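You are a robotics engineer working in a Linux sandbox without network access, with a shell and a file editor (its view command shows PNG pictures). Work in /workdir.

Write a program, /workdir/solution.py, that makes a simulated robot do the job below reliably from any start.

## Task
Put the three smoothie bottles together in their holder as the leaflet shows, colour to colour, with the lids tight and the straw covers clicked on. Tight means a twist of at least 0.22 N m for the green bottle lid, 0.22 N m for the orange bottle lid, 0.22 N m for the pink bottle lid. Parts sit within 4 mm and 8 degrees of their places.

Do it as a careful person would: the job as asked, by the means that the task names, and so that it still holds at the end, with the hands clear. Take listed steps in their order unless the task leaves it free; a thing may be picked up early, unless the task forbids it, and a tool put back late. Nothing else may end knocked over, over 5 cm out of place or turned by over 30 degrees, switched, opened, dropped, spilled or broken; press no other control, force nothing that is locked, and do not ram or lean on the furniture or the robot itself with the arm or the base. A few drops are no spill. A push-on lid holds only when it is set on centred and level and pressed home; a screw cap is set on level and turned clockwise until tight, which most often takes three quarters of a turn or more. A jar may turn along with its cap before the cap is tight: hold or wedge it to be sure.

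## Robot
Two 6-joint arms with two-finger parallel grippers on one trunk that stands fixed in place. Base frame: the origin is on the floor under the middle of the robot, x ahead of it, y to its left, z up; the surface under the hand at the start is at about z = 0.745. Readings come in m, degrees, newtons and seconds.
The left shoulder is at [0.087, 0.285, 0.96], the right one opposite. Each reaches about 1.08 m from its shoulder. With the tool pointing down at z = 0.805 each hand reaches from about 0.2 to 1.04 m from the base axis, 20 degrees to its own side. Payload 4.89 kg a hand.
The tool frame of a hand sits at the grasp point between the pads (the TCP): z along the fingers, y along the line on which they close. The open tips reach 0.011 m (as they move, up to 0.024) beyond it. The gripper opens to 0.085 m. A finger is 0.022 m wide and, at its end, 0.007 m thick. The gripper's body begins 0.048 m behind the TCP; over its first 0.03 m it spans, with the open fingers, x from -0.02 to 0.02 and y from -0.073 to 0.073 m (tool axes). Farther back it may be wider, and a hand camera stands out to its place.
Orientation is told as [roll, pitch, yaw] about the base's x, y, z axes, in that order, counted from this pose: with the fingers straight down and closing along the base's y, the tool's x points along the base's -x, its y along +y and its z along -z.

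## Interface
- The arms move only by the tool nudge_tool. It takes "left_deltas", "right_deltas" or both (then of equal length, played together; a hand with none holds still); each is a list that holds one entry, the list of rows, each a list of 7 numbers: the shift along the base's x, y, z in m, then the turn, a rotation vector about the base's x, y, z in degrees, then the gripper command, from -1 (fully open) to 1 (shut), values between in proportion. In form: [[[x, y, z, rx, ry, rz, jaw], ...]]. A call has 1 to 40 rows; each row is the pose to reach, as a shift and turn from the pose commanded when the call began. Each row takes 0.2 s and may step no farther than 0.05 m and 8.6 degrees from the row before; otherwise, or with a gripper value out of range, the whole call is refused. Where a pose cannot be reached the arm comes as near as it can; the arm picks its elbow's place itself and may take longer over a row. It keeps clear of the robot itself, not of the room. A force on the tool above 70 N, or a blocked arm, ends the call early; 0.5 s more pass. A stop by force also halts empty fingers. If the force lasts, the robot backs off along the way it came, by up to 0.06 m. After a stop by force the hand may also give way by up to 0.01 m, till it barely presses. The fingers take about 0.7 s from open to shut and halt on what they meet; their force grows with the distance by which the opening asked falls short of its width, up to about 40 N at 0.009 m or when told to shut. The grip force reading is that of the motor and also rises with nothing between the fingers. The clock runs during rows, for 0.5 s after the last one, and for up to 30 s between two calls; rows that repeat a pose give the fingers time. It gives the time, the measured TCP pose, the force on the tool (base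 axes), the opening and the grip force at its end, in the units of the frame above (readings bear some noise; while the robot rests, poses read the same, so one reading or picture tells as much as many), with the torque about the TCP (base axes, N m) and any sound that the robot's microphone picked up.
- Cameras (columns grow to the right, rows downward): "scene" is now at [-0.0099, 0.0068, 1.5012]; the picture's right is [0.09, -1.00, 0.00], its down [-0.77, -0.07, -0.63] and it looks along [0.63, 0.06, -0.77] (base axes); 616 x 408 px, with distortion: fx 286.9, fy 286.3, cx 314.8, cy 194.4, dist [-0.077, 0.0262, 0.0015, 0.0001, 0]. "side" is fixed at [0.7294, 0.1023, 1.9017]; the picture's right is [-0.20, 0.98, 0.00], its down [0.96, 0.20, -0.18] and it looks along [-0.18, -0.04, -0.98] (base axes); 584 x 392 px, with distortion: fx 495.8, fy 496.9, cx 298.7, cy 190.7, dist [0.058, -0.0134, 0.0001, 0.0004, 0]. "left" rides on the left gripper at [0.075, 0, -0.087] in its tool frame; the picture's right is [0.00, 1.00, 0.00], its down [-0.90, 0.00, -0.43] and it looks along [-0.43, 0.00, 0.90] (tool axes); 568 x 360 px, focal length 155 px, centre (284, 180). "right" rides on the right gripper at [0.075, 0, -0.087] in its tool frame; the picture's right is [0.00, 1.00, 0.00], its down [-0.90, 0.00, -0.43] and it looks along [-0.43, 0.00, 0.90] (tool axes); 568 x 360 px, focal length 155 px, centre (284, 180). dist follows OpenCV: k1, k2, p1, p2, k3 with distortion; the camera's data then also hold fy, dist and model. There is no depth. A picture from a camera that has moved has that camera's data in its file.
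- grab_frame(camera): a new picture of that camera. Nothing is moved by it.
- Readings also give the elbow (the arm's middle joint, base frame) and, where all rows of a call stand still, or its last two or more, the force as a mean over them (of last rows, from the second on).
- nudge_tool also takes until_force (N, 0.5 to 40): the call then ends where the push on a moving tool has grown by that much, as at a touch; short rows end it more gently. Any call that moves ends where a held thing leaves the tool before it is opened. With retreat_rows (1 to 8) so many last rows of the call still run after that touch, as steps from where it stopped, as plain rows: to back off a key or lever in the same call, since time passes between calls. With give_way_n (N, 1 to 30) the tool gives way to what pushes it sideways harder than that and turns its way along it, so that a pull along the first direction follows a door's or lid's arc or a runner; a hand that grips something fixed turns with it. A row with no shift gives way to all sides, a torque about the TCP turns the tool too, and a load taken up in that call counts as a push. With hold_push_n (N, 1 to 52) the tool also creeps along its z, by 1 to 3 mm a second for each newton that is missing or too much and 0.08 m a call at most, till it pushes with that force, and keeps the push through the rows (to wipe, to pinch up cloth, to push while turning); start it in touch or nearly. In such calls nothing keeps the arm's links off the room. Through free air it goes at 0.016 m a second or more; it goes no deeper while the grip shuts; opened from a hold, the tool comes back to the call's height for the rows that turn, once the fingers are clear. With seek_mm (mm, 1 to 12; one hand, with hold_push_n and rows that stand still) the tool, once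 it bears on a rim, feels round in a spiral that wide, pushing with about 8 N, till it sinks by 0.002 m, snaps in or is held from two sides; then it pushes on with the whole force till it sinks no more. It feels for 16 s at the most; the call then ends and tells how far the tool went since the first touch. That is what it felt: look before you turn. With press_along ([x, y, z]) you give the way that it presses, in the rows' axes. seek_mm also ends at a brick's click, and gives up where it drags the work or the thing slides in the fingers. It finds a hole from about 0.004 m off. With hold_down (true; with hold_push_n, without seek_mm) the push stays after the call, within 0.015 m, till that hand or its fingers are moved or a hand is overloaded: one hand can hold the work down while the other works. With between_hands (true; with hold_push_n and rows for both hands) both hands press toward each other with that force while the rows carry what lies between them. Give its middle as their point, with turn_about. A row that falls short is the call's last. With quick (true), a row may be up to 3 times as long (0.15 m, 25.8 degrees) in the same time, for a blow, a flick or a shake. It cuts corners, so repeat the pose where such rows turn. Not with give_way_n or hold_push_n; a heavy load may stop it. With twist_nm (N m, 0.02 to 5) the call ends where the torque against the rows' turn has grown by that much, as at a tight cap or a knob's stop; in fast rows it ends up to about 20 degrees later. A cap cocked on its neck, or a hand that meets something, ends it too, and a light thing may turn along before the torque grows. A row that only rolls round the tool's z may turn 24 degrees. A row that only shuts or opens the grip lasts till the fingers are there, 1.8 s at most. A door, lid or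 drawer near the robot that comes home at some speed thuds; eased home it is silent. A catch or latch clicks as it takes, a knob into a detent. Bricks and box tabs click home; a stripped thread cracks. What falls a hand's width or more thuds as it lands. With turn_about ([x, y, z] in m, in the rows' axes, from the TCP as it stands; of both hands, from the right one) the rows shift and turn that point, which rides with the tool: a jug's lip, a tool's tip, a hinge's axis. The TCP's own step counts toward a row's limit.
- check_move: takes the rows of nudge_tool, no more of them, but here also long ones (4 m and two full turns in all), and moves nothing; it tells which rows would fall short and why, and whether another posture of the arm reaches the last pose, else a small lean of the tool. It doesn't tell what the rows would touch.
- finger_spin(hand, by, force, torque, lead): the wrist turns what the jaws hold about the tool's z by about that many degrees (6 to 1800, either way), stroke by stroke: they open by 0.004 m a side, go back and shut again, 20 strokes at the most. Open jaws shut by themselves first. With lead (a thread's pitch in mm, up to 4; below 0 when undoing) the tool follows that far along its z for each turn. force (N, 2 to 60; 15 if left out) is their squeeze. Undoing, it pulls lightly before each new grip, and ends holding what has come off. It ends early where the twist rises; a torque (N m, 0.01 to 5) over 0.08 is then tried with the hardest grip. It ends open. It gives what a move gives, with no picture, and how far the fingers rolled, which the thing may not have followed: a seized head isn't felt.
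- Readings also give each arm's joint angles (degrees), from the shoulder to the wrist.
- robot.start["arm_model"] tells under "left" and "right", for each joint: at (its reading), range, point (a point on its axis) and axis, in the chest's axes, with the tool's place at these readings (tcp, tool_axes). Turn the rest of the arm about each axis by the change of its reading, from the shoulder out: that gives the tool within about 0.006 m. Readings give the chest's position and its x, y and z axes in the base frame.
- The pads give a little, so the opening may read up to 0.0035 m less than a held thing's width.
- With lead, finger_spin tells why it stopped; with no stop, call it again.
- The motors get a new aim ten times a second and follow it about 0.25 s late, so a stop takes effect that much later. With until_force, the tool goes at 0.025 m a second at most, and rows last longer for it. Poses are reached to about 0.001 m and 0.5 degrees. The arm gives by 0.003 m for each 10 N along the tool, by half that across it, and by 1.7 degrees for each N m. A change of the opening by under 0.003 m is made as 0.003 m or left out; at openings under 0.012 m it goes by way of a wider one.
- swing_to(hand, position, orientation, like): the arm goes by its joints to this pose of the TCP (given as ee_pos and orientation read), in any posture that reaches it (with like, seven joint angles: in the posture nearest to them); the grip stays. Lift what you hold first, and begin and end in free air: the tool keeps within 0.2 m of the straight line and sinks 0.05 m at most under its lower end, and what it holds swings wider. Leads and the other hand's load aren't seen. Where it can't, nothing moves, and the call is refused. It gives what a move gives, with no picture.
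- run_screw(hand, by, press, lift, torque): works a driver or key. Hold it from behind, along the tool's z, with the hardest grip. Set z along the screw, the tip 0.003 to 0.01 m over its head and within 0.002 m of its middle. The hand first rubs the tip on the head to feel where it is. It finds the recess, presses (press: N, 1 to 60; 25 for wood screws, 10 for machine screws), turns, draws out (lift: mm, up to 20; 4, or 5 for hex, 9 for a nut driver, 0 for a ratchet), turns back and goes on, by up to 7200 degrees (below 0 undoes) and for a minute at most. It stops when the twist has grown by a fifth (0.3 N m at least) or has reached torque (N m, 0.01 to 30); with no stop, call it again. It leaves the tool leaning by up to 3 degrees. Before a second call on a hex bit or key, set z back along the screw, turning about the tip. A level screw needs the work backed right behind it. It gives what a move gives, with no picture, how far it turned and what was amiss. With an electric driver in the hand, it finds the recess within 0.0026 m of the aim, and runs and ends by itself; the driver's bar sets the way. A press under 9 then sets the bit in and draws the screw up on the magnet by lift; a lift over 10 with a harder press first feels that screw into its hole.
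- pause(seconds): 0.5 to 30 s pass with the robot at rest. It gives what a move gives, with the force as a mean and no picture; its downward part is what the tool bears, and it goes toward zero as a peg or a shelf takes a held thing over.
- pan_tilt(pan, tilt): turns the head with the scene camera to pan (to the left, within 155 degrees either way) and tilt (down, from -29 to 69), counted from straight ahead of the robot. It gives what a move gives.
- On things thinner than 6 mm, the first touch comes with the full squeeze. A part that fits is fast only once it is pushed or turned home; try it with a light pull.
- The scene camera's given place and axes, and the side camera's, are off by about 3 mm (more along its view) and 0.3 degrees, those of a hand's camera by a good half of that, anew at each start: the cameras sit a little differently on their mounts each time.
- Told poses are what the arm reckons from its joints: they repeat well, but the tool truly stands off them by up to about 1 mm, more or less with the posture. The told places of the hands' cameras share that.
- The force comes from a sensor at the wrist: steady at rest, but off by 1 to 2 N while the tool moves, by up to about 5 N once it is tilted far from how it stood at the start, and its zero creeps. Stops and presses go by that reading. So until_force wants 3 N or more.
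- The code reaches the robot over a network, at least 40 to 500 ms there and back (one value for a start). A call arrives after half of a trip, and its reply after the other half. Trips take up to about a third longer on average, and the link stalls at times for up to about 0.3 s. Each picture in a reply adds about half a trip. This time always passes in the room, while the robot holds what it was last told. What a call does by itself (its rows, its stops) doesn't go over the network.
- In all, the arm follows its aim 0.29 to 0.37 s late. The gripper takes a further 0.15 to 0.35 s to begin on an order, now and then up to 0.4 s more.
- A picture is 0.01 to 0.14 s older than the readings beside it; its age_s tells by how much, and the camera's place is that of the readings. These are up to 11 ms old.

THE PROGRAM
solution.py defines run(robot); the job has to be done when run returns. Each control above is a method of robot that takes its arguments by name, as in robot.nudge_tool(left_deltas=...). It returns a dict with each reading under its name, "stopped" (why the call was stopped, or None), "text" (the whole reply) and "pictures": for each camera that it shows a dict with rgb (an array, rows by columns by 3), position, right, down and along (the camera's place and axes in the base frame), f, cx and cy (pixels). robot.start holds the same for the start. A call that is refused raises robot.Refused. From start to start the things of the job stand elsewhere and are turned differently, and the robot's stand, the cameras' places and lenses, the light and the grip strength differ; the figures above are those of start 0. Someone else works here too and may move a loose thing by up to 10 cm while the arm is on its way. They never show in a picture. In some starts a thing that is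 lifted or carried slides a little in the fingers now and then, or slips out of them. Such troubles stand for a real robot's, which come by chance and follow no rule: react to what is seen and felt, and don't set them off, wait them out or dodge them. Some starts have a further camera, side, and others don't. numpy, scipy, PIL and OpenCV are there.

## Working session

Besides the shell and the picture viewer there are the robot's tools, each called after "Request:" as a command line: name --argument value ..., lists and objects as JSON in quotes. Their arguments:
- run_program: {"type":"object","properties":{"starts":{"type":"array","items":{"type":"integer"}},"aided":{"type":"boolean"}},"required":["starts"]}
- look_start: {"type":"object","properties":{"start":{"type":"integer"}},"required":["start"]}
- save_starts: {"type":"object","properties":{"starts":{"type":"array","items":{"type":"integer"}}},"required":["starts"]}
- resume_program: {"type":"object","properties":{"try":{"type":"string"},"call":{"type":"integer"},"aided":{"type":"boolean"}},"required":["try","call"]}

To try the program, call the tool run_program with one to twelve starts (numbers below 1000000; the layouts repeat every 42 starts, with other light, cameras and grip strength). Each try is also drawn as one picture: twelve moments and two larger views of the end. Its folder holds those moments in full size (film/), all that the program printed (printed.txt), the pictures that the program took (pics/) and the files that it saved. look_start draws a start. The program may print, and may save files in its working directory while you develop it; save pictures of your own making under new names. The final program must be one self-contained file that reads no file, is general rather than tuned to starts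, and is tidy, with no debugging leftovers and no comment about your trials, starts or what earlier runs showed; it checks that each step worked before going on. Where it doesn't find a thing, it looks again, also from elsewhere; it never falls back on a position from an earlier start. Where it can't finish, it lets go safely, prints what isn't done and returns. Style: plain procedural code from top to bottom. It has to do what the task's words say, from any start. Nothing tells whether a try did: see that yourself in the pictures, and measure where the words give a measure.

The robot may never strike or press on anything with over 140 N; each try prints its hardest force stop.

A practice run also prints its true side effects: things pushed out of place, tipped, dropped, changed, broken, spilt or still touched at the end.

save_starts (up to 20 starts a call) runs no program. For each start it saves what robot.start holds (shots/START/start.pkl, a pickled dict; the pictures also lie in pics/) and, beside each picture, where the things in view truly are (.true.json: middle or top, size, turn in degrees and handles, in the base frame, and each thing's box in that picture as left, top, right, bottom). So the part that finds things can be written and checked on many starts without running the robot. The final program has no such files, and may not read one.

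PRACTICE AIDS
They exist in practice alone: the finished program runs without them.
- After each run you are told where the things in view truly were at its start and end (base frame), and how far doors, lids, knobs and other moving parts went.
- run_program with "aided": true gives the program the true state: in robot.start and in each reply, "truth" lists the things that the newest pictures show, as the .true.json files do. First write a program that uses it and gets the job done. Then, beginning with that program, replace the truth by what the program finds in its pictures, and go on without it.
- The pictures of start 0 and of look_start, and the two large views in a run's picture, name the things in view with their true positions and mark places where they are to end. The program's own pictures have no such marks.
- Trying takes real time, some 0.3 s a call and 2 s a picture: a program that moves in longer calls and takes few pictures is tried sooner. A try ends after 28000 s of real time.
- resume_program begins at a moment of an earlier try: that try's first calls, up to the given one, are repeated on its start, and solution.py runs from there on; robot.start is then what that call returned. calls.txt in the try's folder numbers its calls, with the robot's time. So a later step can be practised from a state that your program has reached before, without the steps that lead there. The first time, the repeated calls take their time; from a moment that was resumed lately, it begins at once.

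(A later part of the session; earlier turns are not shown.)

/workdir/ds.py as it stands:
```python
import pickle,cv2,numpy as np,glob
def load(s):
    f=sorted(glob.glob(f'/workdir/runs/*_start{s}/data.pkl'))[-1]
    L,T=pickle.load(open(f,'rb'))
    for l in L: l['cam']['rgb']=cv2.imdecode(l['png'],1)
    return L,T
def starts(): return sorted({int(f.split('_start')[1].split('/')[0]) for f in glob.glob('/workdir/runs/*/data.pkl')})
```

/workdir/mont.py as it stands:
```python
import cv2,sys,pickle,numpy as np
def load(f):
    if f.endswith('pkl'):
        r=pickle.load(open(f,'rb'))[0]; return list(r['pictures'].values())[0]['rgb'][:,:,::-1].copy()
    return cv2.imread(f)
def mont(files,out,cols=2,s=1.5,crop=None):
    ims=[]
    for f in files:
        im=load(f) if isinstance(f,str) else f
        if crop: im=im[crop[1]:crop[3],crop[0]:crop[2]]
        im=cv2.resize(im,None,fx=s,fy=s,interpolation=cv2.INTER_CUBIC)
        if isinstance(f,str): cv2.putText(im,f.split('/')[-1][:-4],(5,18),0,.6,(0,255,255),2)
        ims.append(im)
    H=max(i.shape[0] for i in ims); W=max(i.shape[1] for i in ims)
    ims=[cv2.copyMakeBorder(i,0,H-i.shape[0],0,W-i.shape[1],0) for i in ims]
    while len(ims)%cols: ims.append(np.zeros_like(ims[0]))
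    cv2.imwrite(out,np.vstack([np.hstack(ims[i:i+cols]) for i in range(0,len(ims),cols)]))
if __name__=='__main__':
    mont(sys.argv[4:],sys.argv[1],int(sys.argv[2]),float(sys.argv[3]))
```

```bash
cd /workdir; cat src/d_look.py; cat src/dev_log.py
```

```text
# ---------------------------------------------------------------- looking round

# The share of its outlines that a thing has to show, to count as seen.
SHOWING = {"bottle": 0.22, "strainer": 0.33, "lid": 0.50, "straw": 0.25, "cover": 0.40,
           "holder": 0.20, "pocket": 0.30, "neck": 0.35, "flange": 0.45, "straw end": 0.30}
# The face that a seated part shows from above.
FACE = {"bottle": "neck", "strainer": "flange", "lid": "lid", "straw": "straw end", "cover": "cover"}


def take_view(hand):
    picture = state.robot.grab_frame(camera=hand)["pictures"][hand]
    return make_view(hand, picture, tool_pose(hand), reading(hand, "opening"))


def plainness(fit):
    """Above 1 if a fit counts as seen. Less is asked of it after each setback."""
    against_lid = fit.kind == "cover" and fit.p[2] > TABLE_Z + SEAT["lid"]
    return fit.share / (SHOWING[fit.kind] * state.strictness * (0.7 if against_lid else 1))


def loose(kind=None, colour=None):
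    """The known parts that are not yet fitted."""
    return [t for t in state.things if t.kind in HEIGHT and not t.home and kind in (None, t.kind)
            and (colour is None or t.colour in (None, colour))]


def fitted(kind, colour):
    return any(t.kind == kind and t.home == colour for t in state.things)


def seated(kind, colour):
    """A part, or one of its faces, as it sits when it is home."""
    place = state.holder.p + state.holder.R @ POCKETS[colour]
    return thing(kind, at_height(place, TABLE_Z + SEAT[kind]), state.holder.R, colour if kind in PAINTED else None)


def top_face(colour):
    return next((FACE[kind] for kind in ("lid", "strainer", "bottle") if fitted(kind, colour)), "pocket")


def forget(t):
    state.things = [other for other in state.things if other is not t]


def overlaps(t, others):
    points = 0.7 * surface_points(t) @ t.R.T + t.p
    return any(distance_to(other, points).min() < -0.003 for other in others if other.kind != "board")


def believed(fit):
    """A fitted pose, put straight and on the table where it nearly is so."""
    if tilt(fit) < (3 if fit.kind == "straw" else 8):
        fit = moved(fit, fit.p, frame(UP, fit.R[:, 1]))
    resting = rested(fit)
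    return resting if -0.006 < resting.p[2] - fit.p[2] < 0.008 else fit


def look_from_above(hand, p, yaw):
    """A view from high up, in a list that is empty if the arm can't get there."""
    pose = at_height(p, TABLE_Z + 0.355), tool_down(yaw)
    if not way_to(hand, *pose):
        return []
    travel(hand, *pose)
    return [take_view(hand)]


def overview(yaw, shift):
    """Views of the whole table from both hands."""
    views = []
    for hand in HANDS:
        park(other_hand(hand))
        for x, y in ((0, 0.40), (0.17, 0.40), (0.17, 0.12), (0, 0.12)):
            p = state.board.p + (x - 0.045, SIDE[hand] * (y + shift), 0)
            views += look_from_above(hand, np.minimum(p, (0.75, 1, 1)), yaw)
    return views


def find_holder():
    """Find the holder, and with it the table and the board that it stands on."""
    state.things = [thing("mount", (0.02, 0, 0.78))]
    park("right")
    guess = thing("holder", (0.55, 0, TABLE_Z + SEAT["holder"]), colour=("pocket",) * 3)
    views = []
    for x, y in ((0.62, 0.10), (0.48, 0.0), (0.70, 0.25), (0.55, -0.15)):
        views += look_from_above("left", (x, y), 0)
        holder = find_flat(guess, views, (0.25, 0.3, 0), 12, 0.02)
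        if plainness(holder) > 2:
            break
    else:
        raise Setback("the holder is not to be seen")
    x, y = holder.p[:2]
    state.holder = holder
    state.board = thing("board", (x + 0.045, y, TABLE_Z + 0.006))
    state.table = (x - 0.17, y - 0.78), (x + 0.50, y + 0.78)
    state.things += [holder, state.board, thing("wall", (x, y - 0.88, 1)),
                     thing("wall", (x + 0.70, y, 1), turn(UP, 90))]


def find_furniture(views):
    """Find the leaflet and the stand with its straws, both behind the holder."""
    behind = at_height(state.holder.p, TABLE_Z)
    state.leaflet = find_flat(thing("leaflet", behind + (0.35, 0, 0.1325)), views, (0.08, 0.2, 0), 10, 0.02)
    stand = thing("stand", behind + (0.145, 0, 0.0345))
    stand = find_flat(stand, best_views(stand.p, views, 4), (0.04, 0.04, 0), 2, 0.004)
    state.things += [state.leaflet, stand]
    state.things += [thing("straw", stand.p + stand.R @ place) for place in STRAW_PLACES]


def missing():
    """The parts whose places are not known, each as kind and colour."""
    wanted = [(kind, colour if kind in PAINTED else None) for kind in HEIGHT for colour in COLOURS]
    for t in state.things + list(state.load.values()):
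        if t and (t.kind, t.colour) in wanted:
            wanted.remove((t.kind, t.colour))
    return wanted


def find_parts(views, wanted, doubted=()):
    """Add the wanted parts that the views show, the plainest first, but none at a doubted place."""
    fits = [believed(fit) for kind, colour in dict.fromkeys(wanted) if kind != "straw" for fit in candidates(kind, colour, views)]
    for fit in sorted(fits, key=plainness, reverse=True):
        if ((fit.kind, fit.colour) in wanted and plainness(fit) > 0.95 and not overlaps(fit, state.things)
                and not any(t.kind == fit.kind and np.linalg.norm(t.p - fit.p) < 0.02 for t in doubted)):
            note("found", fit.kind, fit.colour, fit.p.round(3), round(tilt(fit)), round(fit.share, 2))
            state.things.append(fit)
            wanted.remove((fit.kind, fit.colour))


def keep_track(views, parts):
    """Correct the poses of parts that these views show, and find those that have been moved."""
    gone = []
    for t in parts:
        near = [view for view in best_views(t.p, views, 4) if in_sight(t, t.p, view.p)]
        if t.kind != "straw" and len(near) >= 3:
            fit = believed(refine(t, [*unhidden(t, near)], 0.004, 6, 8))
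            if plainness(fit) > 0.95:
                t.p, t.R = fit.p, fit.R
            elif plainness(fit) < 0.5:
                note("gone", t.kind, t.colour, t.p.round(3), round(fit.share, 2))
                forget(t)
                gone.append((t.kind, t.colour))
    find_parts(views, gone)


def follow_holder(views, widely):
    """Find the holder anew and take all that is fitted along with it. Tells whether it was seen."""
    holder = state.holder
    holder.colour = tuple(map(top_face, COLOURS))
    fit = refine(holder, views, (0.004, 0.004, 0), (0, 0, 2))
    if widely and plainness(fit) < 1.5:
        fit = max(fit, find_flat(holder, views, (0.12, 0.12, 0), 40, 0.02), key=plainness)
    note("holder", ((fit.p - holder.p) * 1000).round(1), round(heading(fit.R[:, 0]), 1), round(fit.share, 2))
    if plainness(fit) < 1:
        return False
    holder.p, holder.R = fit.p, fit.R
    for t in state.things:
        if t.home:
            t.p, t.R = seated(t.kind, t.home).p, holder.R
    return True


def in_sight(t, point, camera):
    ray = chain(point, camera, 30, 0)[3:, :3]
    return all(distance_to(other, ray).min() > 0.002 for other in state.things
               if other is not t and other.kind != "straw")


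def view_pose(hand, t, point, azimuth):
    """The nearest free pose from which the camera sees a point from about this side."""
    lowest = TABLE_Z + (0.17 if loose("bottle") else 0)
    for slope in (0.55, 0.25):
        for height in (0.16, 0.20, 0.24, 0.29, 0.35):
            for side in azimuth + np.array([0, -20, 20]):
                camera, R = point + height * (UP + slope * level(side)), tool_down(side + 180)
                p = camera - R @ CAMERA
                if p[2] > lowest and clearance(hand, single(p, R), FULL_OPEN) >= 0.02 and in_sight(t, point, camera):
                    return p, R
    return None


def views_round(hand, t):
    """Close views of a part from all round, or none if the hand can't see it from two sides."""
    point = t.p + t.R[:, 2] * (0.07 if t.kind == "straw" and tilt(t) < 45 else 0)
    first = heading(t.R[:, 2]) if tilt(t) > 45 else 45
    poses = [pose for pose in (view_pose(hand, t, point, first + a) for a in (0, 90, 180, 270)) if pose]
    poses.sort(key=lambda pose: wrist_roll(hand, *pose), reverse=bool(wrist_roll(hand, *state.aim[hand]) > 0))
    views = []
    for pose in poses if len(poses) >= 2 else ():
        if way_to(hand, *pose):
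            travel(hand, *pose)
            views.append(take_view(hand))
    return views if len(views) >= 2 else []


def study(hand, t):
    """Measure a loose part from all round, and its neighbours with it. Tells whether this hand could."""
    views = views_round(hand, t)
    if not views:
        return False
    if t.kind == "straw":
        seen = refine(t, views, (0.004, 0.004, 0.002), 1.5)
    else:
        seen = find_near(t.kind, t.colour, t.p + MARK[t.kind] * t.R[:, 2], [*unhidden(t, views)], 0.006, [t])
    fit = believed(seen)
    note("studied", t.kind, t.colour, hand, len(views), fit.p.round(4), round(tilt(fit)), round(fit.share, 2), "dz", round((seen.p[2] - fit.p[2]) * 1000, 1))
    others = [other for other in loose() if other is not t and np.linalg.norm(other.p - t.p) < 0.25]
    if plainness(fit) < 0.9:
        forget(t)
        state.doubted.append(t)
        keep_track(views, others)
        find_parts(views, [(t.kind, t.colour)], [t])
        raise Setback(f"the {t.kind} is not where it was")
    if t.kind != "straw" and len(views) == 4 and tilt(fit) < 1:
        state.camera_shift[hand][2] += 0.6 * (seen.p[2] - fit.p[2])  # a standing part shows the camera's true height
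    t.p, t.R = fit.p, fit.R
    keep_track(views, others)
    return True


def overhead_pose(hand, point, R):
    """The lowest free pose with the camera straight over a point."""
    load = state.load[hand]
    for height in np.arange(0.13, 0.38, 0.01):
        p = point + height * UP - R @ CAMERA
        if clearance(hand, single(p, R), load.width if load else FULL_OPEN, load) >= 0.03:
            return p, R
    raise Setback(f"the {hand} hand can't look from above")


def calibrate(hand):
    """Find where the hand's camera truly sits, from two opposite views of the holder's middle pocket."""
    park(other_hand(hand))
    seen = []
    for yaw in (-90, 90):
        travel(hand, *overhead_pose(hand, state.holder.p + 0.12 * UP, tool_down(yaw)))
        view = take_view(hand)
        if not follow_holder([view], True):
            raise Setback("the holder is not to be seen")
        seen.append(refine(seated("pocket", COLOURS[1]), [view], (0.002, 0.002, 0), (0, 0, 1)).p)
    shift = view.tool[1].T @ (seen[0] - seen[1]) / 2
    if np.linalg.norm(shift) > 0.007:
        raise Setback("the holder did not keep still")
    state.camera_shift[hand] += shift
    note('calibrated', hand, (shift * 1000).round(1), np.mean(seen, 0).round(4))
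import pickle, time, traceback
_LOG=[]; _out=[]; _calls=[0]
def note(*a):
    _out.append('%4d %6.1f '%(_calls[0],state.reply['t'])+' '.join(map(str,a)))
class _Robot:
    def __init__(s,r): s.r=r; s.start=r.start; s.Refused=r.Refused
    def __getattr__(s,n):
        def call(**k):
            _calls[0]+=1
            r=getattr(s.r,n)(**k)
            extra=[l for l in r['text'].split('\n') if not l.startswith(('left_','right_','t:','chest','head','left joints','right joints')) and 'changed by as much' not in l] if n!='grab_frame' else []
            if extra: note('  text',extra)
            if n=='grab_frame':
                h=k['camera']; c=r['pictures'][h]
                if h in HANDS: _LOG.append(dict(call=_calls[0],tag=[f.name for f in traceback.extract_stack()[-6:-1]],hand=h,pose=tool_pose(h),opening=reading(h,'opening'),truth=r.get('truth'),load=state.load[h],shift=state.camera_shift[h].copy(),cam={k:v for k,v in c.items() if k!='rgb'},png=cv2.imencode('.png',c['rgb'])[1]))
            return r
        return call
_STATES={}; _attempt=attempt
def attempt(step,*a):
    _STATES[_calls[0]]=pickle.dumps({k:v for k,v in vars(state).items() if k not in('robot','reply')})
    note('>',step.__name__,*[x for x in a if isinstance(x,str)])
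    return _attempt(step,*a)
_run=run
def run(robot):
    try: _run(_Robot(robot))
    except Exception: _out.append(traceback.format_exc())
    finally:
        open('log.txt','w').write('\n'.join(_out)+'\n')
        pickle.dump((_LOG,state.things),open('views.pkl','wb'))
        pickle.dump(_STATES,open('states.pkl','wb'))
        print('fitted',sum(bool(t.home) for t in state.things),'setbacks',sum('SETBACK' in l for l in _out),'CRASH' if 'Traceback' in _out[-1] else '','cpu %d'%time.process_time())
```

```bash
cd /workdir; sed -n 1,330p src/e_work.py
```

```text
# ---------------------------------------------------------------- planning grasps

# Where a part is gripped: the point on its axis, and how far the finger tips go beyond that point.
GRIP = {"bottle": (0.012, 0.010), "strainer": (0.011, 0.006), "lid": (-0.005, 0.006),
        "straw": (0.064, 0.006), "cover": (0.002, 0.005)}
LYING = {"bottle": 90, "strainer": 79, "lid": 90, "straw": 90, "cover": 90}  # the lean of a part on its side
ROOM = 0.0025  # the least gap between the hand and anything else


def grasp_at(t, point, beyond, z, y, width):
    """A tool pose with the finger tips so far beyond a point, and the part in the tool's axes."""
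    R = frame(z, y)
    p = point + (beyond - tip_reach(width)) * z
    load = moved(t, R.T @ (t.p - p), R.T @ t.R)
    load.width = width
    return Record(p=p, R=R, load=load, narrowest=width, worth=0)


def side_grasps(t, pitches, shifts=(0,)):
    """Grasps across a part's axis, with the fingers pitched from that axis and shifted along it."""
    axis = t.R[:, 2]
    if t.kind == "bottle":
        closings = [y for y in t.R.T[:2] if abs(y[2]) < 0.4]
    elif abs(axis[2]) > 0.99:
        closings = [unit(np.cross(axis, level(a))) for a in range(0, 180, 15)]
    else:
        swings = (0, -30, 30, -60, 60, 90) if abs(axis[2]) > 0.8 else (0, -15, 15)
        closings = [turn(axis, a) @ unit(np.cross(UP, axis)) for a in swings]
    along, beyond = GRIP[t.kind]
    for y in closings:
        upper = np.cross(y, axis) * (1 if np.cross(y, axis)[2] >= 0 else -1)
        for pitch in np.radians(pitches):
            z = -axis * np.cos(pitch) - upper * np.sin(pitch)
            for shift in shifts if z[2] < -0.45 else ():
                for side in (1, -1):
                    yield grasp_at(t, t.p + (along + shift) * axis, beyond, z, side * y, WIDTH[t.kind])


def end_grasps(t):
    """Grasps of a short part that lies: on its two ends or askew, and off its middle if need be."""
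    if HEIGHT[t.kind] > 0.06 or abs(t.R[2, 2]) > 0.4:
        return
    for skew, lean, offset, beyond, side in product(
            (0, 20, -20, 40, -40, 60, -60), (0, 20, -20, 40, -40), (0, 0.005, -0.005), (0.004, -0.002), (1, -1)):
        y = turn(UP, skew) @ t.R[:, 2]
        width = np.abs(level(skew)[:2]) @ (HEIGHT[t.kind], WIDTH[t.kind])
        point = t.p + offset * np.cross(UP, y)
        grasp = grasp_at(t, point, beyond, -turn(y, lean) @ frame(y, UP)[:, 1], side * y, width)
        grasp.narrowest = min(HEIGHT[t.kind], WIDTH[t.kind])
        grasp.worth = 0.5 * beyond - 0.3 * abs(offset) - 1e-4 * abs(skew)
        yield grasp


def righting(t):
    """The lean to which a part is turned next on its way to standing, and the grasps for that."""
    lean = tilt(t)
    if lean < 45:
        return 0, side_grasps(t, (0, 15, -15, 30, -30))
    if lean < 115:
        return 0, side_grasps(t, lean - np.array([30, 38, 45, 52, 60]))
    return 30 if lean < 155 else LYING[t.kind], side_grasps(t, lean - np.array([40, 50, 58]))


def with_room(hand, t, grasps):
    """Those of the grasps that the hand has room for, each with its opening and its worth."""
    for grasp in grasps:
        p, R, width = grasp.p, grasp.R, grasp.load.width
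        shut = clearance(hand, single(p, R), width, skip=[t])
        for spare in (0.016, 0.008) if shut >= ROOM else ():
            way_in = stretch(hand, (p + 0.07 * UP, R), (p, R), 0.01)
            gap = min(shut, clearance(hand, way_in, width + spare, skip=[t]))
            if gap >= ROOM and clearance(hand, way_in, width + spare) > 0.002:
                slant = angle_between(R[:, 2], -UP) + angle_between(grasp.load.R[:, 2], -UP)
                roll = abs(wrist_roll(hand, p, R) - wrist_roll(hand, *state.aim[hand]))
                grasp.opening = width + spare
                grasp.hover = p + (0.05 if t.kind == "bottle" else 0.035) * UP
                grasp.worth += min(gap, 0.008) + 0.3 * spare - 0.01 * abs(R[2, 1]) - 5e-5 * slant - 1e-5 * roll
                yield grasp
                break


def best_grasps(hand, t, grasps):
    """The few best grasps that the hand can get to."""
    ranked = sorted(with_room(hand, t, grasps), key=lambda grasp: -grasp.worth)
    return (grasp for grasp in ranked[:8] if route(hand, state.aim[hand], (grasp.hover, grasp.R), grasp.opening))


def holding_pose(load, p, R):
    """The tool's pose that brings what it holds to this pose."""
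    tool = R @ load.R.T
    return p - tool @ load.p, tool


def leaning(R, lean):
    """The nearest turn of a part at which its axis leans so much."""
    axis = R[:, 2]
    return turn(unit(np.cross(UP, axis)), lean - angle_between(axis, UP)) @ R


def free_spots(hand, t):
    """Level places for a part within a hand's reach, with room round them, the handiest first."""
    board = state.board
    points = corners(np.arange(-0.08, 0.15, 0.02), np.arange(-0.52, 0.53, 0.02), (0,))
    edge = np.abs((np.abs(points[:, :2]) - board.boxes[0, 3:5]).max(1))
    points = points[edge > WIDTH[t.kind] / 2 + 0.015] + board.p + 0.03 * UP
    down = rolled_frame(hand, points, np.tile(-UP, (len(points), 1)), np.zeros(len(points)))
    points = points[arm_spheres(hand, points + 0.15 * UP, down)[1]]
    others = [other for other in state.things if other is not board and other is not t]
    room = np.min([distance_to(other, points) for other in others], 0) - WIDTH[t.kind] / 2
    room = np.minimum(room, distance_to(state.holder, points) - 0.05)
    worth = np.minimum(room, 0.07) - 0.15 * np.linalg.norm((points - t.p)[:, :2], axis=1)
    spots = []
    for i in np.argsort(-worth):
        if room[i] > 0.025 and len(spots) < 8 and all(np.linalg.norm(points[i] - spot) > 0.05 for spot in spots):
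            spots.append(points[i])
    return spots


def leads_on(hand, t, placed):
    """Whether the hand would have room to go on with a part, if it were placed so."""
    things = state.things
    state.things = [other for other in things if other is not t] + [placed]
    grasps = side_grasps(placed, (0,)) if tilt(placed) < 45 else righting(placed)[1]
    possible = any(grasp.worth > 0.002 for grasp in best_grasps(hand, placed, grasps))
    state.things = things
    return possible


def resting_pose(hand, t, load, start, lean):
    """A tool pose that sets a load down with this lean, where the work on it can go on."""
    R = leaning(start[1] @ load.R, lean)
    wide = load.width + 0.016
    for spot in free_spots(hand, t):
        if abs(lean - tilt(t)) < 20 < lean and np.linalg.norm((spot - t.p)[:2]) < 0.06:
            continue
        places = [rested(moved(load, spot, turn(UP, yaw) @ R)) for yaw in range(0, 360, 20)]
        poses = [(*holding_pose(load, placed.p, placed.R), placed) for placed in places]
        poses.sort(key=lambda pose: angle_between(pose[1][:, 2], start[1][:, 2]) + 0.3 * abs(wrist_roll(hand, *pose[:2])))
        for p, tool, placed in poses:
            way_down = stretch(hand, (p + 0.10 * UP, tool), (p + 0.012 * UP, tool), 0.02)
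            if (clearance(hand, single(p, tool), load.width, skip=[t]) > 0.004
                    and clearance(hand, way_down, wide, skip=[t]) > 0.015
                    and clearance(hand, single(p + 0.02 * UP, tool), wide, load, [t]) > 0.015
                    and leads_on(hand, t, placed)
                    and route(hand, start, (p + 0.025 * UP, tool), load.width, load, [t])):
                return p, tool
    return None


def plan_shift(hand, t):
    """A grasp and a resting pose that stand a part up, or else bring it to where that can be done."""
    options = [righting(t)]
    if tilt(t) > 45:
        lean = LYING[t.kind] if tilt(t) < 115 else tilt(t)
        shifts = {"bottle": (0, -0.03, -0.055), "cover": (0, 0.01, -0.01)}.get(t.kind, (0,))
        options += [(lean, side_grasps(t, tilt(t) + np.array([-20, 0, 20, 40]), shifts)), (lean, end_grasps(t))]
    for lean, grasps in options:
        for grasp in best_grasps(hand, t, grasps):
            rest = resting_pose(hand, t, grasp.load, (grasp.p + 0.02 * UP, grasp.R), lean)
            if rest:
                return grasp, rest
    return None


def seat_turn(hand, load, colour):
    """The best turn at which the hand can bring its load to its seat."""
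    seat = seated(load.kind, colour)
    stack = [t for t in state.things if np.linalg.norm((t.p - seat.p)[:2]) < 0.02 and t is not state.holder]
    found = []
    for yaw in (90, -90, 0, 180) if load.kind == "bottle" else range(0, 360, 15):
        R = turn(UP, yaw) @ seat.R
        p, tool = holding_pose(load, seat.p, R)
        gap = clearance(hand, single(p, tool), load.width + 0.014, skip=stack)
        high = p + (HEIGHT[load.kind] + 0.03) * UP
        if gap > ROOM and clearance(hand, single(high - tool[:, 0] * CAMERA[0], tool), 0.03, skip=stack) > ROOM:
            roll = wrist_roll(hand, p, tool)
            awkward = abs(roll + 135) if load.kind == "lid" else 0.1 * abs(roll - wrist_roll(hand, *state.aim[hand]))
            found.append((min(gap, 0.015) - 0.0001 * awkward, R))
    return max(found, key=lambda item: item[0])[1] if found else None


def plan_fit(hand, t, colour):
    """A grasp from above with which a standing part can be fitted."""
    grasps = best_grasps(hand, t, side_grasps(t, (0,))) if tilt(t) < 8 else ()
    return next((grasp for grasp in grasps if seat_turn(hand, grasp.load, colour) is not None), None)


def hemmed_in(t):
    """Whether the parts that are fitted before it will leave no room to take this one."""
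    things = state.things
    earlier = KINDS[:KINDS.index(t.kind)]
    stacks = [seated(kind, colour) for kind in (*earlier, t.kind) for colour in COLOURS]
    for stack in stacks:
        stack.boxes = stack.boxes + (0, 0, 0, 0.006, 0.006, 0.006, 0)
    state.things = [other for other in things if other.kind not in earlier] + stacks
    free = any(plan_shift(hand, t) for hand in HANDS)
    state.things = things
    return not free


# ---------------------------------------------------------------- taking and setting down

def feel_down(hand, depth, slow=((0, 1),)):
    """Go down until something is touched, slowly over the given stretches. Tells whether it was."""
    p, R = state.aim[hand]
    steps = [0.0]
    while steps[-1] < depth:
        near = any(low - 0.004 <= steps[-1] <= high for low, high in slow)
        steps.append(min(depth, steps[-1] + (0.002 if near else 0.005)))
    return follow(hand, (p - np.outer(steps[1:], UP), np.array([R] * (len(steps) - 1))), until_force=4)


def held_thing(hand):
    p, R = tool_pose(hand)
    load = state.load[hand]
    return moved(load, p + R @ load.p, R @ load.R)


def seen_in_hand(hand, view):
    """The held part as the view shows it, in the tool's axes."""
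    t = held_thing(hand)
    p, R = view.tool
    fit = refine(t, [view], (0.003, 0, 0), (0, 4, 0), axes=frame(t.p - view.p, R[:, 1]))
    return moved(fit, R.T @ (fit.p - p), R.T @ fit.R)


def gripping(hand, width):
    return abs(reading(hand, "opening") - width + 0.001) < 0.0035


def check_grip(hand):
    load = state.load[hand]
    if not gripping(hand, load.width):
        raise Setback(f"the {load.kind} has slipped")


def check_load(hand, view):
    """Make sure that the held part sits in the fingers as it did when it was gripped."""
    check_grip(hand)
    if state.load[hand].kind == "straw":
        return
    then, now = state.first_seen, seen_in_hand(hand, view)
    slide = np.linalg.norm(now.p - then.p + MARK[now.kind] * (now.R[:, 2] - then.R[:, 2]))
    swing = angle_between(now.R[:, 2], then.R[:, 2])
    note("in hand", now.kind, round(slide * 1000, 1), round(swing, 1), round(now.share, 2))
    if max(slide / 0.0025, swing / 10) * state.strictness ** 2 > 1:
        raise Setback(f"the {now.kind} has slid in the fingers")


def grip(hand, t, grasp):
    """Close the fingers on a part, after a last look whether it is still there."""
    way_down = stretch(hand, (grasp.hover + 0.1 * UP, grasp.R), (grasp.hover, grasp.R), 0.01)
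    roomy = clearance(hand, way_down, FULL_OPEN) > 0.008 and way_to(hand, grasp.hover, grasp.R)
    state.jaw[hand] = FULL_OPEN if roomy else grasp.opening
    travel(hand, grasp.hover, grasp.R)
    fit = refine(t, [take_view(hand)], (0.003, 0.003, 0), 0, 8)
    note("before grasp", t.kind, (fit.p - t.p).round(4) * 1000, round(fit.share, 2), "lean", round(angle_between(grasp.R[:, 2], -UP)), grasp.opening)
    if plainness(fit) < 0.5 or np.linalg.norm(fit.p - t.p) * state.strictness > 0.007:
        raise Setback(f"the {t.kind} has moved")
    set_jaws(hand, grasp.opening)
    if feel_down(hand, grasp.hover[2] - grasp.p[2], ()) and tool_pose(hand)[0][2] > grasp.p[2] + 0.002:
        raise Setback(f"the fingers met something on their way to the {t.kind}")
    set_jaws(hand, 0)
    note("gripped", t.kind, reading(hand, "opening"), reading(hand, "grasp_force"), reading(hand, "ft_force"))
    width = np.clip(reading(hand, "opening") + 0.001, grasp.narrowest, grasp.load.width)
    if not gripping(hand, width):
        set_jaws(hand, grasp.opening)
        raise Setback(f"the fingers did not get the {t.kind}")
    p, R = tool_pose(hand)
    offset = R.T @ (t.p - p)
    offset[1] = grasp.load.p[1]
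    slant = turn((0, 1, 0), turn_vector(R.T @ grasp.R)[1])
    state.load[hand] = moved(grasp.load, offset, slant @ grasp.load.R)
    state.load[hand].width, state.taken_from = width, (p, R)
    forget(t)


def lift_for(t):
    """How far a part is lifted to be clear of where it rests."""
    return 0.07 if t.kind == "straw" else 0.025


def take(hand, t, grasp):
    """Grip a part and lift it clear."""
    grip(hand, t, grasp)
    state.first_seen = seen_in_hand(hand, take_view(hand))
    rise(hand, lift_for(t))
    check_grip(hand)


def let_go(hand):
    """Open the fingers and draw them up, clear of the part. Gives the part as it was left."""
    t = held_thing(hand)
    state.load[hand] = None
    state.things.append(t)
    set_jaws(hand, t.width + 0.014)
    rise(hand, max(highest_z(t) + 0.04 - state.aim[hand][0][2], 0.03))
    set_jaws(hand, FULL_OPEN)
    return t


def set_down(hand, p, R):
    """Bring the held part to a resting pose, feel for the table and leave it there."""
    lift = lift_for(state.load[hand])
    travel(hand, p + lift * UP, R)
    feel_down(hand, lift + 0.012, ((0.015, 1),))
    if not holding(hand):
        raise Setback(f"the {state.load[hand].kind} has slipped")
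    note("set down", round((tool_pose(hand)[0][2] - p[2]) * 1000, 1))
    t = let_go(hand)
    t.p = rested(t).p


def holding(hand):
    return state.load[hand] and reading(hand, "opening") > 0.003


def put_away(hand):
    """Set down whatever the hand still holds, at worst right where it is, and bring the hand into free air."""
    if holding(hand):
        t = held_thing(hand)
        leans = () if t.kind == "straw" else (0, LYING[t.kind])
        rests = (resting_pose(hand, t, state.load[hand], state.aim[hand], lean) for lean in leans)
        try:
            set_down(hand, *next(filter(None, rests), state.taken_from))
        except Setback:
            if holding(hand):
                feel_down(hand, 0.3, ())
                let_go(hand)
    if state.load[hand]:
```

```bash
cd /workdir; sed -n 331,640p src/e_work.py
```

```text
        note("LOST", state.load[hand].kind, held_thing(hand).p.round(3))
        state.load[hand], state.lost = None, True
    if clearance(hand, single(*state.aim[hand]), state.jaw[hand]) < 0.015:
        rise(hand, 0.06)
    state.jaw[hand] = FULL_OPEN


# ---------------------------------------------------------------- fitting

# How high over the table the rim is that a part goes into or over.
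ENTRY = {"bottle": 0.062, "strainer": 0.141, "lid": 0.149, "straw": 0.166, "cover": 0.189}
# How far over its seat a part may be when a light push takes it no farther.
SLACK = {"bottle": 0.012, "strainer": 0.009, "lid": 0.011, "straw": 0.012, "cover": 0.008}
# Where a part is tried, in mm along the tool's x and y, one after the other.
PECKS = [(0, 0), (1.5, 0), (-1.5, 0), (0, 1.4), (0, -1.4), (3, 0), (-3, 0), (1.5, 1.5), (-1.5, -1.5),
         (1.5, -1.5), (-1.5, 1.5), (4.5, 0), (-4.5, 0), (0, 2.8), (0, -2.8)]
THREAD = 550  # how far a lid turns from set on to tight
PITCH = 0.004
TIGHT = 0.35  # N m
GIVE = 0.0005  # how far the arm is strained for each newton of push


def aim(hand, colour):
    """Look at the seat from straight above. Gives its middle and the turn for the held part."""
    load = state.load[hand]
    for _ in range(3):
        R = seat_turn(hand, load, colour)
        if R is None:
            raise Setback(f"the {hand} hand has no room at the {colour} pocket")
        face = seated(top_face(colour), colour)
        travel(hand, *overhead_pose(hand, at_height(face.p, TABLE_Z + ENTRY[load.kind]), R @ load.R.T))
        view = take_view(hand)
        check_load(hand, view)
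        if follow_holder([view], False):
            fit = refine(seated(face.kind, colour), [view], (0.002, 0.002, 0), (0, 0, face.kind == "pocket"))
            note("aim", load.kind, fit.p.round(4), round(fit.share, 2), ((fit.p - face.p) * 1000).round(1), round(heading(fit.R[:, 0]) - heading(face.R[:, 0]), 1))
            if plainness(fit) > 1 and np.linalg.norm(fit.p - face.p) < 0.006:
                return fit.p, fit.R @ face.R.T @ R
        spots = state.holder.p + corners((0.07,), (-0.06, 0.06), (0,))
        follow_holder([view] + [view for spot in spots for view in look_from_above(hand, spot, 0)], True)
    raise Setback(f"the seat for the {load.kind} is not to be seen")


def bring_over(hand, p, R):
    """Bring the held part's lower end to a point, and make good what the arm is off by."""
    load = state.load[hand]
    half = HEIGHT[load.kind] / 2
    go_straight(hand, *holding_pose(load, p + half * UP, R))
    for _ in range(2):
        t = held_thing(hand)
        miss = (p - t.p + half * t.R[:, 2]) * (1, 1, 0)
        if np.linalg.norm(miss) < 0.0005:
            return
        go_straight(hand, state.aim[hand][0] + 0.7 * miss)


def lower_in(hand, middle, R):
    """Lower the held part into its seat, trying round about if it meets a rim."""
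    load = state.load[hand]
    start = at_height(middle, TABLE_Z + ENTRY[load.kind] + 0.006)
    seat_z = TABLE_Z + SEAT[load.kind]
    travel(hand, *holding_pose(load, start + (HEIGHT[load.kind] / 2 + 0.018) * UP, R))
    if load.kind != "cover":
        check_load(hand, take_view(hand))
    for x, y in PECKS:
        bring_over(hand, start + R @ load.R.T @ (x, y, 0) * (0.001, 0.001, 0), R)
        check_grip(hand)
        depth = held_thing(hand).p[2] - seat_z
        touched = feel_down(hand, depth + 0.004, ((0, 0.011), (depth - SLACK[load.kind], 1)))
        check_grip(hand)
        over = held_thing(hand).p[2] - seat_z
        note("lowered", load.kind, (x, y), touched, round(over * 1000, 1), reading(hand, "ft_force"))
        if over < SLACK[load.kind]:
            return
        rise(hand, depth - over)
    raise Setback(f"the {load.kind} does not go in")


def press(hand, force, angles, **options):
    """Press down while the tool rolls clockwise through these angles. Gives how far it rolled."""
    axis = state.aim[hand][1][:, 2]
    before = wrist_roll(hand, *tool_pose(hand))
    send(hand, [(0, 0, 0, *(axis * a)) for a in angles], hold_push_n=force, **options)
    state.aim[hand] = tool_pose(hand)
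    note("press", force, round(wrist_roll(hand, *tool_pose(hand)) - before), round(held_thing(hand).p[2], 4), reading(hand, "ft_force"), reading(hand, "ft_torque"))
    return wrist_roll(hand, *state.aim[hand]) - before


def ease_off(hand):
    push = reading(hand, "ft_force")[2]
    if push > 4:
        rise(hand, GIVE * push)


def grip_anew(hand, middle, turned, roll):
    """Let go of a lid that has been turned so far, roll the wrist to a new angle and grip it again."""
    load = state.load[hand]
    ease_off(hand)
    set_jaws(hand, load.width + 0.010)
    rise(hand, 0.002)
    height = TABLE_Z + SEAT["lid"] + max(THREAD - turned, 0) / 360 * PITCH
    p = at_height(middle, height + GRIP["lid"][0] - GRIP["lid"][1] + tip_reach(load.width))
    now = wrist_roll(hand, *state.aim[hand])
    go_straight(hand, p, rolled_frame(hand, p, -UP, now))
    angles = np.linspace(0, np.clip(roll - now, -240, 240), 13)[1:]
    p, R = state.aim[hand]
    send(hand, [(0, 0, 0, *(R[:, 2] * a)) for a in angles])
    state.aim[hand] = p, turn(R[:, 2], angles[-1]) @ R
    set_jaws(hand, 0)
    load.p, load.R = np.array([0, 0, p[2] - height]), TOOL_DOWN
    check_grip(hand)


def tighten(hand, zero):
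    """Turn the lid on in small steps. Tells whether it comes to bear the twist at a standstill."""
    for _ in range(10):
        press(hand, 12, (0, 0, 2, 2, 2))
        if reading(hand, "ft_torque")[2] - zero > TIGHT:
            return True
    return False


def screw_on(hand, middle, turned):
    """Turn a lid down stroke by stroke and tighten it. The push keeps the holder from turning along."""
    zero = reading(hand, "ft_torque")[2]
    for _ in range(8):
        if wrist_roll(hand, *state.aim[hand]) > 90:
            grip_anew(hand, middle, turned, -140)
        roll = wrist_roll(hand, *state.aim[hand])
        angles = [0]
        while angles[-1] < min(230, 130 - roll):
            angles.append(angles[-1] + (4 if abs(turned + angles[-1] - THREAD) < 30 else 12))
        turned += press(hand, 12, angles, twist_nm=0.15)
        check_grip(hand)
        if "torque" in str(state.reply["stopped"]):
            if turned < THREAD / 2:
                press(hand, 3, np.linspace(0, max(-165 - wrist_roll(hand, *state.aim[hand]), -240), 21))
                raise Setback("the lid is cocked")
            if tighten(hand, zero):
                return
    raise Setback("the lid finds no thread")


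def click_on(hand):
    """Press the cover home. Tells whether it was heard to click."""
    for force in (20, 32):
        press(hand, force, [0] * 10)
        if state.clicked:
            break
    return state.clicked


def mark_fitted(t, colour):
    seat = seated(t.kind, colour)
    t.p, t.R, t.home = seat.p, seat.R, colour


def shows_on_seat(face, views, shift, swing):
    """Whether the views show the face of a seated part where it should be."""
    straw = face.kind == "straw end"
    fit = refine(face, views, shift * np.array([1, 1, not straw]), 0 if straw else swing)
    note("at seat", face.kind, len(views), ((fit.p - face.p) * 1000).round(1), round(tilt(fit), 1), round(fit.share, 2))
    return plainness(fit) > 1 and np.linalg.norm(fit.p - face.p) < (0.008 if straw else 0.0045) and tilt(fit) < 8


def look_at_seat(hand, kind, colour):
    """Look from all round whether a part is on its seat."""
    views = views_round(hand, seated(FACE[kind], colour))
    if not views:
        raise Setback(f"the {colour} pocket can't be seen from two sides")
    follow_holder(views, True)
    return shows_on_seat(seated(FACE[kind], colour), views, 0.003, 4)


def finish(hand, colour, middle, turned=0):
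    """Fasten the held part on its seat and let go. Unless it was felt or heard to go home, look if it has."""
    load = state.load[hand]
    try:
        if load.kind == "lid":
            screw_on(hand, middle, turned)
        if load.kind == "lid" or load.kind == "cover" and click_on(hand):
            load.home = colour
    finally:
        ease_off(hand)
        t = let_go(hand)
    face = seated(FACE[t.kind], colour)
    face.p[:2] = middle[:2]
    if not (t.home or t.kind != "cover" and shows_on_seat(face, [take_view(hand)], (0.003, 0.003, 0), 0)
            or look_at_seat(hand, t.kind, colour)):
        raise Setback(f"the {t.kind} does not sit in its place")
    mark_fitted(t, colour)


def on_seat(t, colour):
    miss = t.p - seated(t.kind, colour).p
    return np.linalg.norm(miss[:2]) < 0.005 and -0.004 < miss[2] < SLACK[t.kind] and tilt(t) < 8


def next_step(t, colour):
    """Fit a part if it can be taken from above, or else bring it nearer to that."""
    for hand in HANDS if 2 * t.p[1] + state.holder.p[1] > 0 else HANDS[::-1]:
        park(other_hand(hand))
        if not study(hand, t):
            continue
        if colour and on_seat(t, colour) and t.kind not in ("lid", "cover"):
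            return mark_fitted(t, colour)
        state.clicked = False
        grasp = plan_fit(hand, t, colour) if colour else None
        if grasp and on_seat(t, colour):
            grip(hand, t, grasp)
            return finish(hand, colour, t.p, max(THREAD - (t.p[2] - TABLE_Z - SEAT["lid"]) / PITCH * 360, 0))
        if grasp:
            take(hand, t, grasp)
            middle, R = aim(hand, colour)
            lower_in(hand, middle, R)
            return finish(hand, colour, middle)
        plan = plan_shift(hand, t)
        if plan:
            take(hand, t, plan[0])
            return set_down(hand, *plan[1])
    raise Setback(f"there is no room to take the {t.kind}")


# ---------------------------------------------------------------- the job

def survey():
    find_holder()
    views = overview(0, 0)
    find_furniture(views)
    find_parts(views, missing())


def search_again(kind, colour):
    """Look over the table anew, from other places, and at the seat of the part whose turn it is."""
    count = state.searches = state.searches + 1
    views = overview((0, 70, -70)[count % 3], (0.04, -0.04)[count % 2])
    follow_holder(views, True)
    keep_track(views, loose())
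    find_parts(views, missing(), state.doubted if count % 3 else ())
    state.lost = False
    t = seated(kind, colour)
    if (kind, t.colour) in missing():
        hand = HANDS[int(t.p[1] < 0)]
        park(other_hand(hand))
        if not look_at_seat(hand, kind, colour):
            raise Setback(f"a {kind} is not to be found")
        state.things.append(t)
        t.home = None if kind in ("lid", "cover") else colour


def advance(kind, colour):
    """Do the next thing that brings a part of this kind to the pocket of this colour."""
    seat = seated(kind, colour)
    if state.lost or not loose(kind, colour):
        search_again(kind, colour)
    else:
        next_step(min(loose(kind, colour), key=lambda t: np.linalg.norm(t.p - seat.p)), colour)


def attempt(step, *arguments):
    """Try a step from a clean start. Tells whether it went through."""
    try:
        for hand in HANDS:
            put_away(hand)
        step(*arguments)
        return True
    except Setback as setback:
        note("SETBACK", step.__name__, *[a for a in arguments if isinstance(a, str)], setback, "|", state.reply["stopped"])
        return False


def assemble(last, trouble):
    """Fit all parts up to those of one kind, in order, turning to the pocket that has given least trouble."""
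    while True:
        steps = [(kind, colour) for kind, colour in product(KINDS[:KINDS.index(last) + 1], COLOURS)
                 if not fitted(kind, colour) and all(trouble[other, colour] < 10 for other in KINDS)]
        if not steps:
            break
        step = min(steps, key=lambda step: (KINDS.index(step[0]), trouble[step] // 3))
        state.strictness = max(1 - 0.08 * trouble[step], 0.6)
        trouble[step] += 0.4 if attempt(advance, *step) else 1
    state.strictness = 1.0


def make_room(kind):
    """Take the parts for later steps away from where they would be hemmed in."""
    for t in loose():
        if (t.kind in KINDS[KINDS.index(kind) + 1:] and t.kind != "straw" and any(t is other for other in state.things)
                and distance_to(state.holder, t.p) < 0.15 and hemmed_in(t)):
            note("hemmed in", t.kind, t.colour)
            attempt(next_step, t, None)


def run(robot):
    wake(robot)
    if not any(attempt(survey) for _ in range(2)):
        print("Nothing is done: the holder was not found.")
        return
    for hand in HANDS[::-1]:
        any(attempt(calibrate, hand) for _ in range(3))
    trouble = dict.fromkeys(product(KINDS, COLOURS), 0)
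    for kind in KINDS:
        make_room(kind)
        assemble(kind, trouble)
    for hand in HANDS:
        attempt(park, hand)
    for kind in KINDS:
        for colour in COLOURS:
            if not fitted(kind, colour):
                print(f"Not done: the {kind} at the {colour} pocket.")
```

```bash
cd /workdir; grep -n "other arm" runs/015_start11/log.txt | head -3; L=$(grep -n "other arm" runs/015_start11/log.txt | head -1 | cut -d: -f1); sed -n "$((L-14)),$((L+6))p" runs/015_start11/log.txt | cut -c1-250; echo; L=$(grep -n "other arm" runs/015_start17/log.txt | head -1 | cut -d: -f1); sed -n "$((L-14)),$((L+6))p" runs/015_start17/log.txt | cut -c1-250; echo; grep -c "other arm" runs/0*/log.txt | grep -v ":0"
```

```text
124: 334  594.6   text ['left hand out of reach, approached as far as the arm can: row 5 (row 5: the arm would meet the other arm; short by 0.002 m and 8.0 degrees)']
128: 347  625.8   text ['left hand out of reach, approached as far as the arm can: row 4 (row 4: the arm would meet the other arm; short by 0.002 m and 9.0 degrees)']
131: 348  627.5   text ['left hand out of reach, approached as far as the arm can: row 1 (row 1: the arm would meet the other arm; short by 0.04 m and 2.0 degrees)']
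 286  498.1 lowered lid (1.5, 0) True 19.2 [0.0, -0.2, 0.4]
 289  503.0 lowered lid (-1.5, 0) True 11.5 [0.1, -0.6, -0.3]
 292  508.0 lowered lid (0, 1.4) True 11.5 [-0.1, 0.4, 1.8]
 295  513.3 lowered lid (0, -1.4) True 6.6 [0.4, -0.3, 1.0]
 296  518.7 press 12 240 0.8961 [-2.0, -1.6, 11.8] [-0.06, 0.05, 0.03]
 303  534.1 press 12 240 0.8933 [-0.8, 2.1, 11.2] [0.05, -0.01, 0.03]
 310  544.3   text ['stopped in row 12 (right hand): the torque grew by the amount asked; the commanded pose is now the measured one']
 310  547.2 press 12 67 0.893 [0.3, -0.8, 1.7] [0.02, -0.09, -0.02]
 311  548.9 press 12 2 0.8927 [-2.0, -1.1, 12.5] [0.0, 0.1, 0.09]
 312  550.7 press 12 2 0.8927 [-1.9, -1.8, 12.5] [-0.04, 0.11, 0.14]
 313  552.5 press 12 2 0.8927 [-1.7, -2.6, 12.4] [0.01, 0.1, 0.13]
 314  554.2 press 12 1 0.8927 [-1.2, -2.8, 12.1] [0.05, 0.11, 0.38]
 318  561.4 > advance lid orange
 326  575.7 studied lid orange right 4 [ 0.3271 -0.3014  0.7704] 14 0.76 dz -0.6
 334  594.6   text ['left hand out of reach, approached as far as the arm can: row 5 (row 5: the arm would meet the other arm; short by 0.002 m and 8.0 degrees)']
 334  596.7 SETBACK advance lid orange the left arm fell short of a pose | None
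 334  596.7 > advance lid orange
 343  615.5 studied lid orange right 4 [ 0.3269 -0.3014  0.7692] 15 0.76 dz 0.8
 347  625.8   text ['left hand out of reach, approached as far as the arm can: row 4 (row 4: the arm would meet the other arm; short by 0.002 m and 9.0 degrees)']
 347  627.5 SETBACK advance lid orange the left arm fell short of a pose | None
 347  627.5 > advance lid orange

 144  354.9 lowered bottle (0, 0) True -0.3 [-0.2, 0.3, 1.1]
 148  360.4 at seat neck 1 [ 0.8 -0.6  0. ] 0.0 0.53
 148  360.4 > advance strainer green
 156  379.9 studied strainer None left 4 [0.5547 0.2764 0.772 ] 0 0.68 dz 0.5
 158  383.3 before grasp strainer [0.4 0.2 0. ] 0.7 lean 0 0.058
 161  391.4 gripped strainer 0.0425 27.3 [-0.2, -0.3, 0.9]
 165  398.4 in hand strainer 0.0 0.1 0.6
 165  398.4 holder [-0.2  1.5  0. ] 0.1 0.41
 165  398.4 aim strainer [0.4111 0.1045 0.886 ] 0.78 [-0.9  0.1  0. ] 0.2
 167  402.1 in hand strainer 0.5 1.8 0.44
 169  408.0 lowered strainer (0, 0) True 2.6 [-0.2, 0.0, 1.0]
 173  413.0 at seat flange 1 [ 1.3 -0.   0. ] 0.0 0.69
 173  413.0 > advance strainer orange
 181  430.6 studied strainer None left 4 [0.2803 0.3613 0.7659] 26 0.56 dz -1.4
 188  449.2   text ['right hand out of reach, approached as far as the arm can: row 3 (row 3: the arm would meet the other arm; short by 0.002 m and 8.0 degrees)']
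 188  451.7 SETBACK advance strainer orange the right arm fell short of a pose | None
 188  451.7 > advance strainer orange
 189  451.7   text ['right hand out of reach, approached as far as the arm can: row 1 (row 1: the arm would meet the other arm; short by 0.038 m and 2.0 degrees)']
 189  453.1 SETBACK advance strainer orange the right arm fell short of a pose | None
 189  453.1 > advance strainer orange
 190  453.1   text ['right hand out of reach, approached as far as the arm can: row 1 (row 1: the arm would meet the other arm; short by 0.038 m and 2.0 degrees)']

runs/015_start11/log.txt:31
runs/015_start17/log.txt:31
```

```bash
cd /workdir; for s in 1 4 6 7 10 12 13 15 19; do echo "== $s"; grep -E "SETBACK|LOST|hemmed|gone" runs/015_start$s/log.txt | cut -c1-200; done; cat sv.py; cat t7.py
```

```text
== 1
  72  181.1 SETBACK advance bottle orange the left arm was stopped on its way | stopped in row 10 (left hand): the held thing left the tool; the commanded pose is now the measured one
  74  191.0 LOST bottle [0.744 0.562 0.76 ]
== 4
 127  238.5 SETBACK advance bottle orange the bottle does not go in | None
== 6
 309  658.1 SETBACK advance lid orange the lid is not where it was | None
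== 7
 441  812.3 SETBACK advance straw green the straw does not sit in its place | None
== 10
== 12
 213  393.2 gone cover pink [ 0.717 -0.292  0.77 ] 0.0
== 13
== 15
 168  329.6 SETBACK advance strainer pink the strainer has moved | None
 176  342.6 SETBACK advance strainer pink the strainer is not where it was | None
== 19
 425  785.4 SETBACK advance straw green the straw does not sit in its place | None
# offline access to the solution's functions
import os; os.environ['OMP_NUM_THREADS']='1'; os.environ['OPENBLAS_NUM_THREADS']='1'
from ds import *
import time
for n in ('a_head','b_arm','c_sight'): exec(compile(open(f'/workdir/src/{n}.py').read(),n,'exec'))
cv2.setNumThreads(1)
def fresh(T=None):
    state.camera_shift={h:np.zeros(3) for h in HANDS}; state.table=(.4,-.6),(.9,.6); state.looks={}; state.wood={h:np.array([.35,.45]) for h in HANDS}; state.things=[]
    if T:
        H=np.mean([t['centre'] for t in T if 'steel' in t['name']],0)-[.145,0,0]; state.table=(H[0]-.15,H[1]-.8),(H[0]+.55,H[1]+.8); state.board=thing('board',at_height(H,.751)+[.045,0,0]); state.things=[thing('leaflet',t['centre'],turn(UP,t['yaw']+90)) for t in T if 'leaflet' in t['name']]; return at_height(H,.782)
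def mv(l):
    v=make_view(l['hand'],l['cam'],l['pose'],l['opening']); v.rgb=l['cam']['rgb']; return v
def kind_of(n): return 'cover' if 'cover' in n else 'lid' if 'lid' in n else 'bottle' if 'smoothie' in n else 'strainer' if 'insert' in n else 'straw' if 'steel' in n else None
def draw(v,things,im=None,s=1):
    im=cv2.resize(v.rgb[:,:,::-1],None,fx=s,fy=s,interpolation=cv2.INTER_CUBIC) if im is None else im
    for t in things:
        m=looks(t.kind,t.colour)
        for pts,f in zip(m.points,m.facings):
            P=pts@t.R.T+t.p
            if f.any() and (t.R@f)@(v.p-P.mean(0))<0: continue
            q=((project(v,P)+.5)*s-.5)*16
            cv2.polylines(im,[cv2.convexHull(q.astype(np.int32))],True,(255,255,0),1,cv2.LINE_AA,4)
    return im
def crop(v,things,p,r=.05,size=200):
    c=project(v,p); k=size/(2*r*v.f/np.linalg.norm(p-v.p)); im=draw(v,things,s=k)
    return cv2.getRectSubPix(im,(size,size),tuple(map(float,(c+.5)*k)))
def run_views(d):
    L,things=pickle.load(open(f'/workdir/runs/{d}/views.pkl','rb'))
    fresh(); 
    for t in things:
        if t.kind=='board': state.board=t; state.table=t.p[:2]+(-.215,-.78),t.p[:2]+(.455,.78)
        if t.kind=='leaflet': state.leaflet=t; state.things=[t]
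        if t.kind=='holder': state.holder=t
    return L,things
def rv(l):
    l['cam']['rgb']=cv2.imdecode(l['png'],1); state.camera_shift[l['hand']]=l['shift']; return mv(l)
# t7.py run call0 call1 : montage of views with truth
from sv import *
import sys
from mont import mont
L,things=run_views(sys.argv[1]); a,b=map(int,sys.argv[2:4]); key=sys.argv[4] if len(sys.argv)>4 else None
ims=[]
for l in L:
    if a<=l['call']<=b:
        v=rv(l); im=v.rgb[:,:,::-1].copy()
        if l['load'] is not None:
            t=l['load']; p,R=l['pose']; im=draw(v,[moved(t,p+R@t.p,R@t.R)])
        cv2.putText(im,f"{l['call']} {l['tag'][-2]}",(5,15),0,.5,(255,255,255),1); ims.append(im)
        if key and l['truth']:
            p,R=l['pose']
            print(l['call'],l['tag'][-2],[(np.round(t['centre'],3).tolist(),t['tilt'],(R.T@(t['centre']-p)*1000).round(0).tolist() if l['load'] is not None else '') for t in l['truth'] if key in t['name']])
mont(ims,'v/a.png',3,.85)
```

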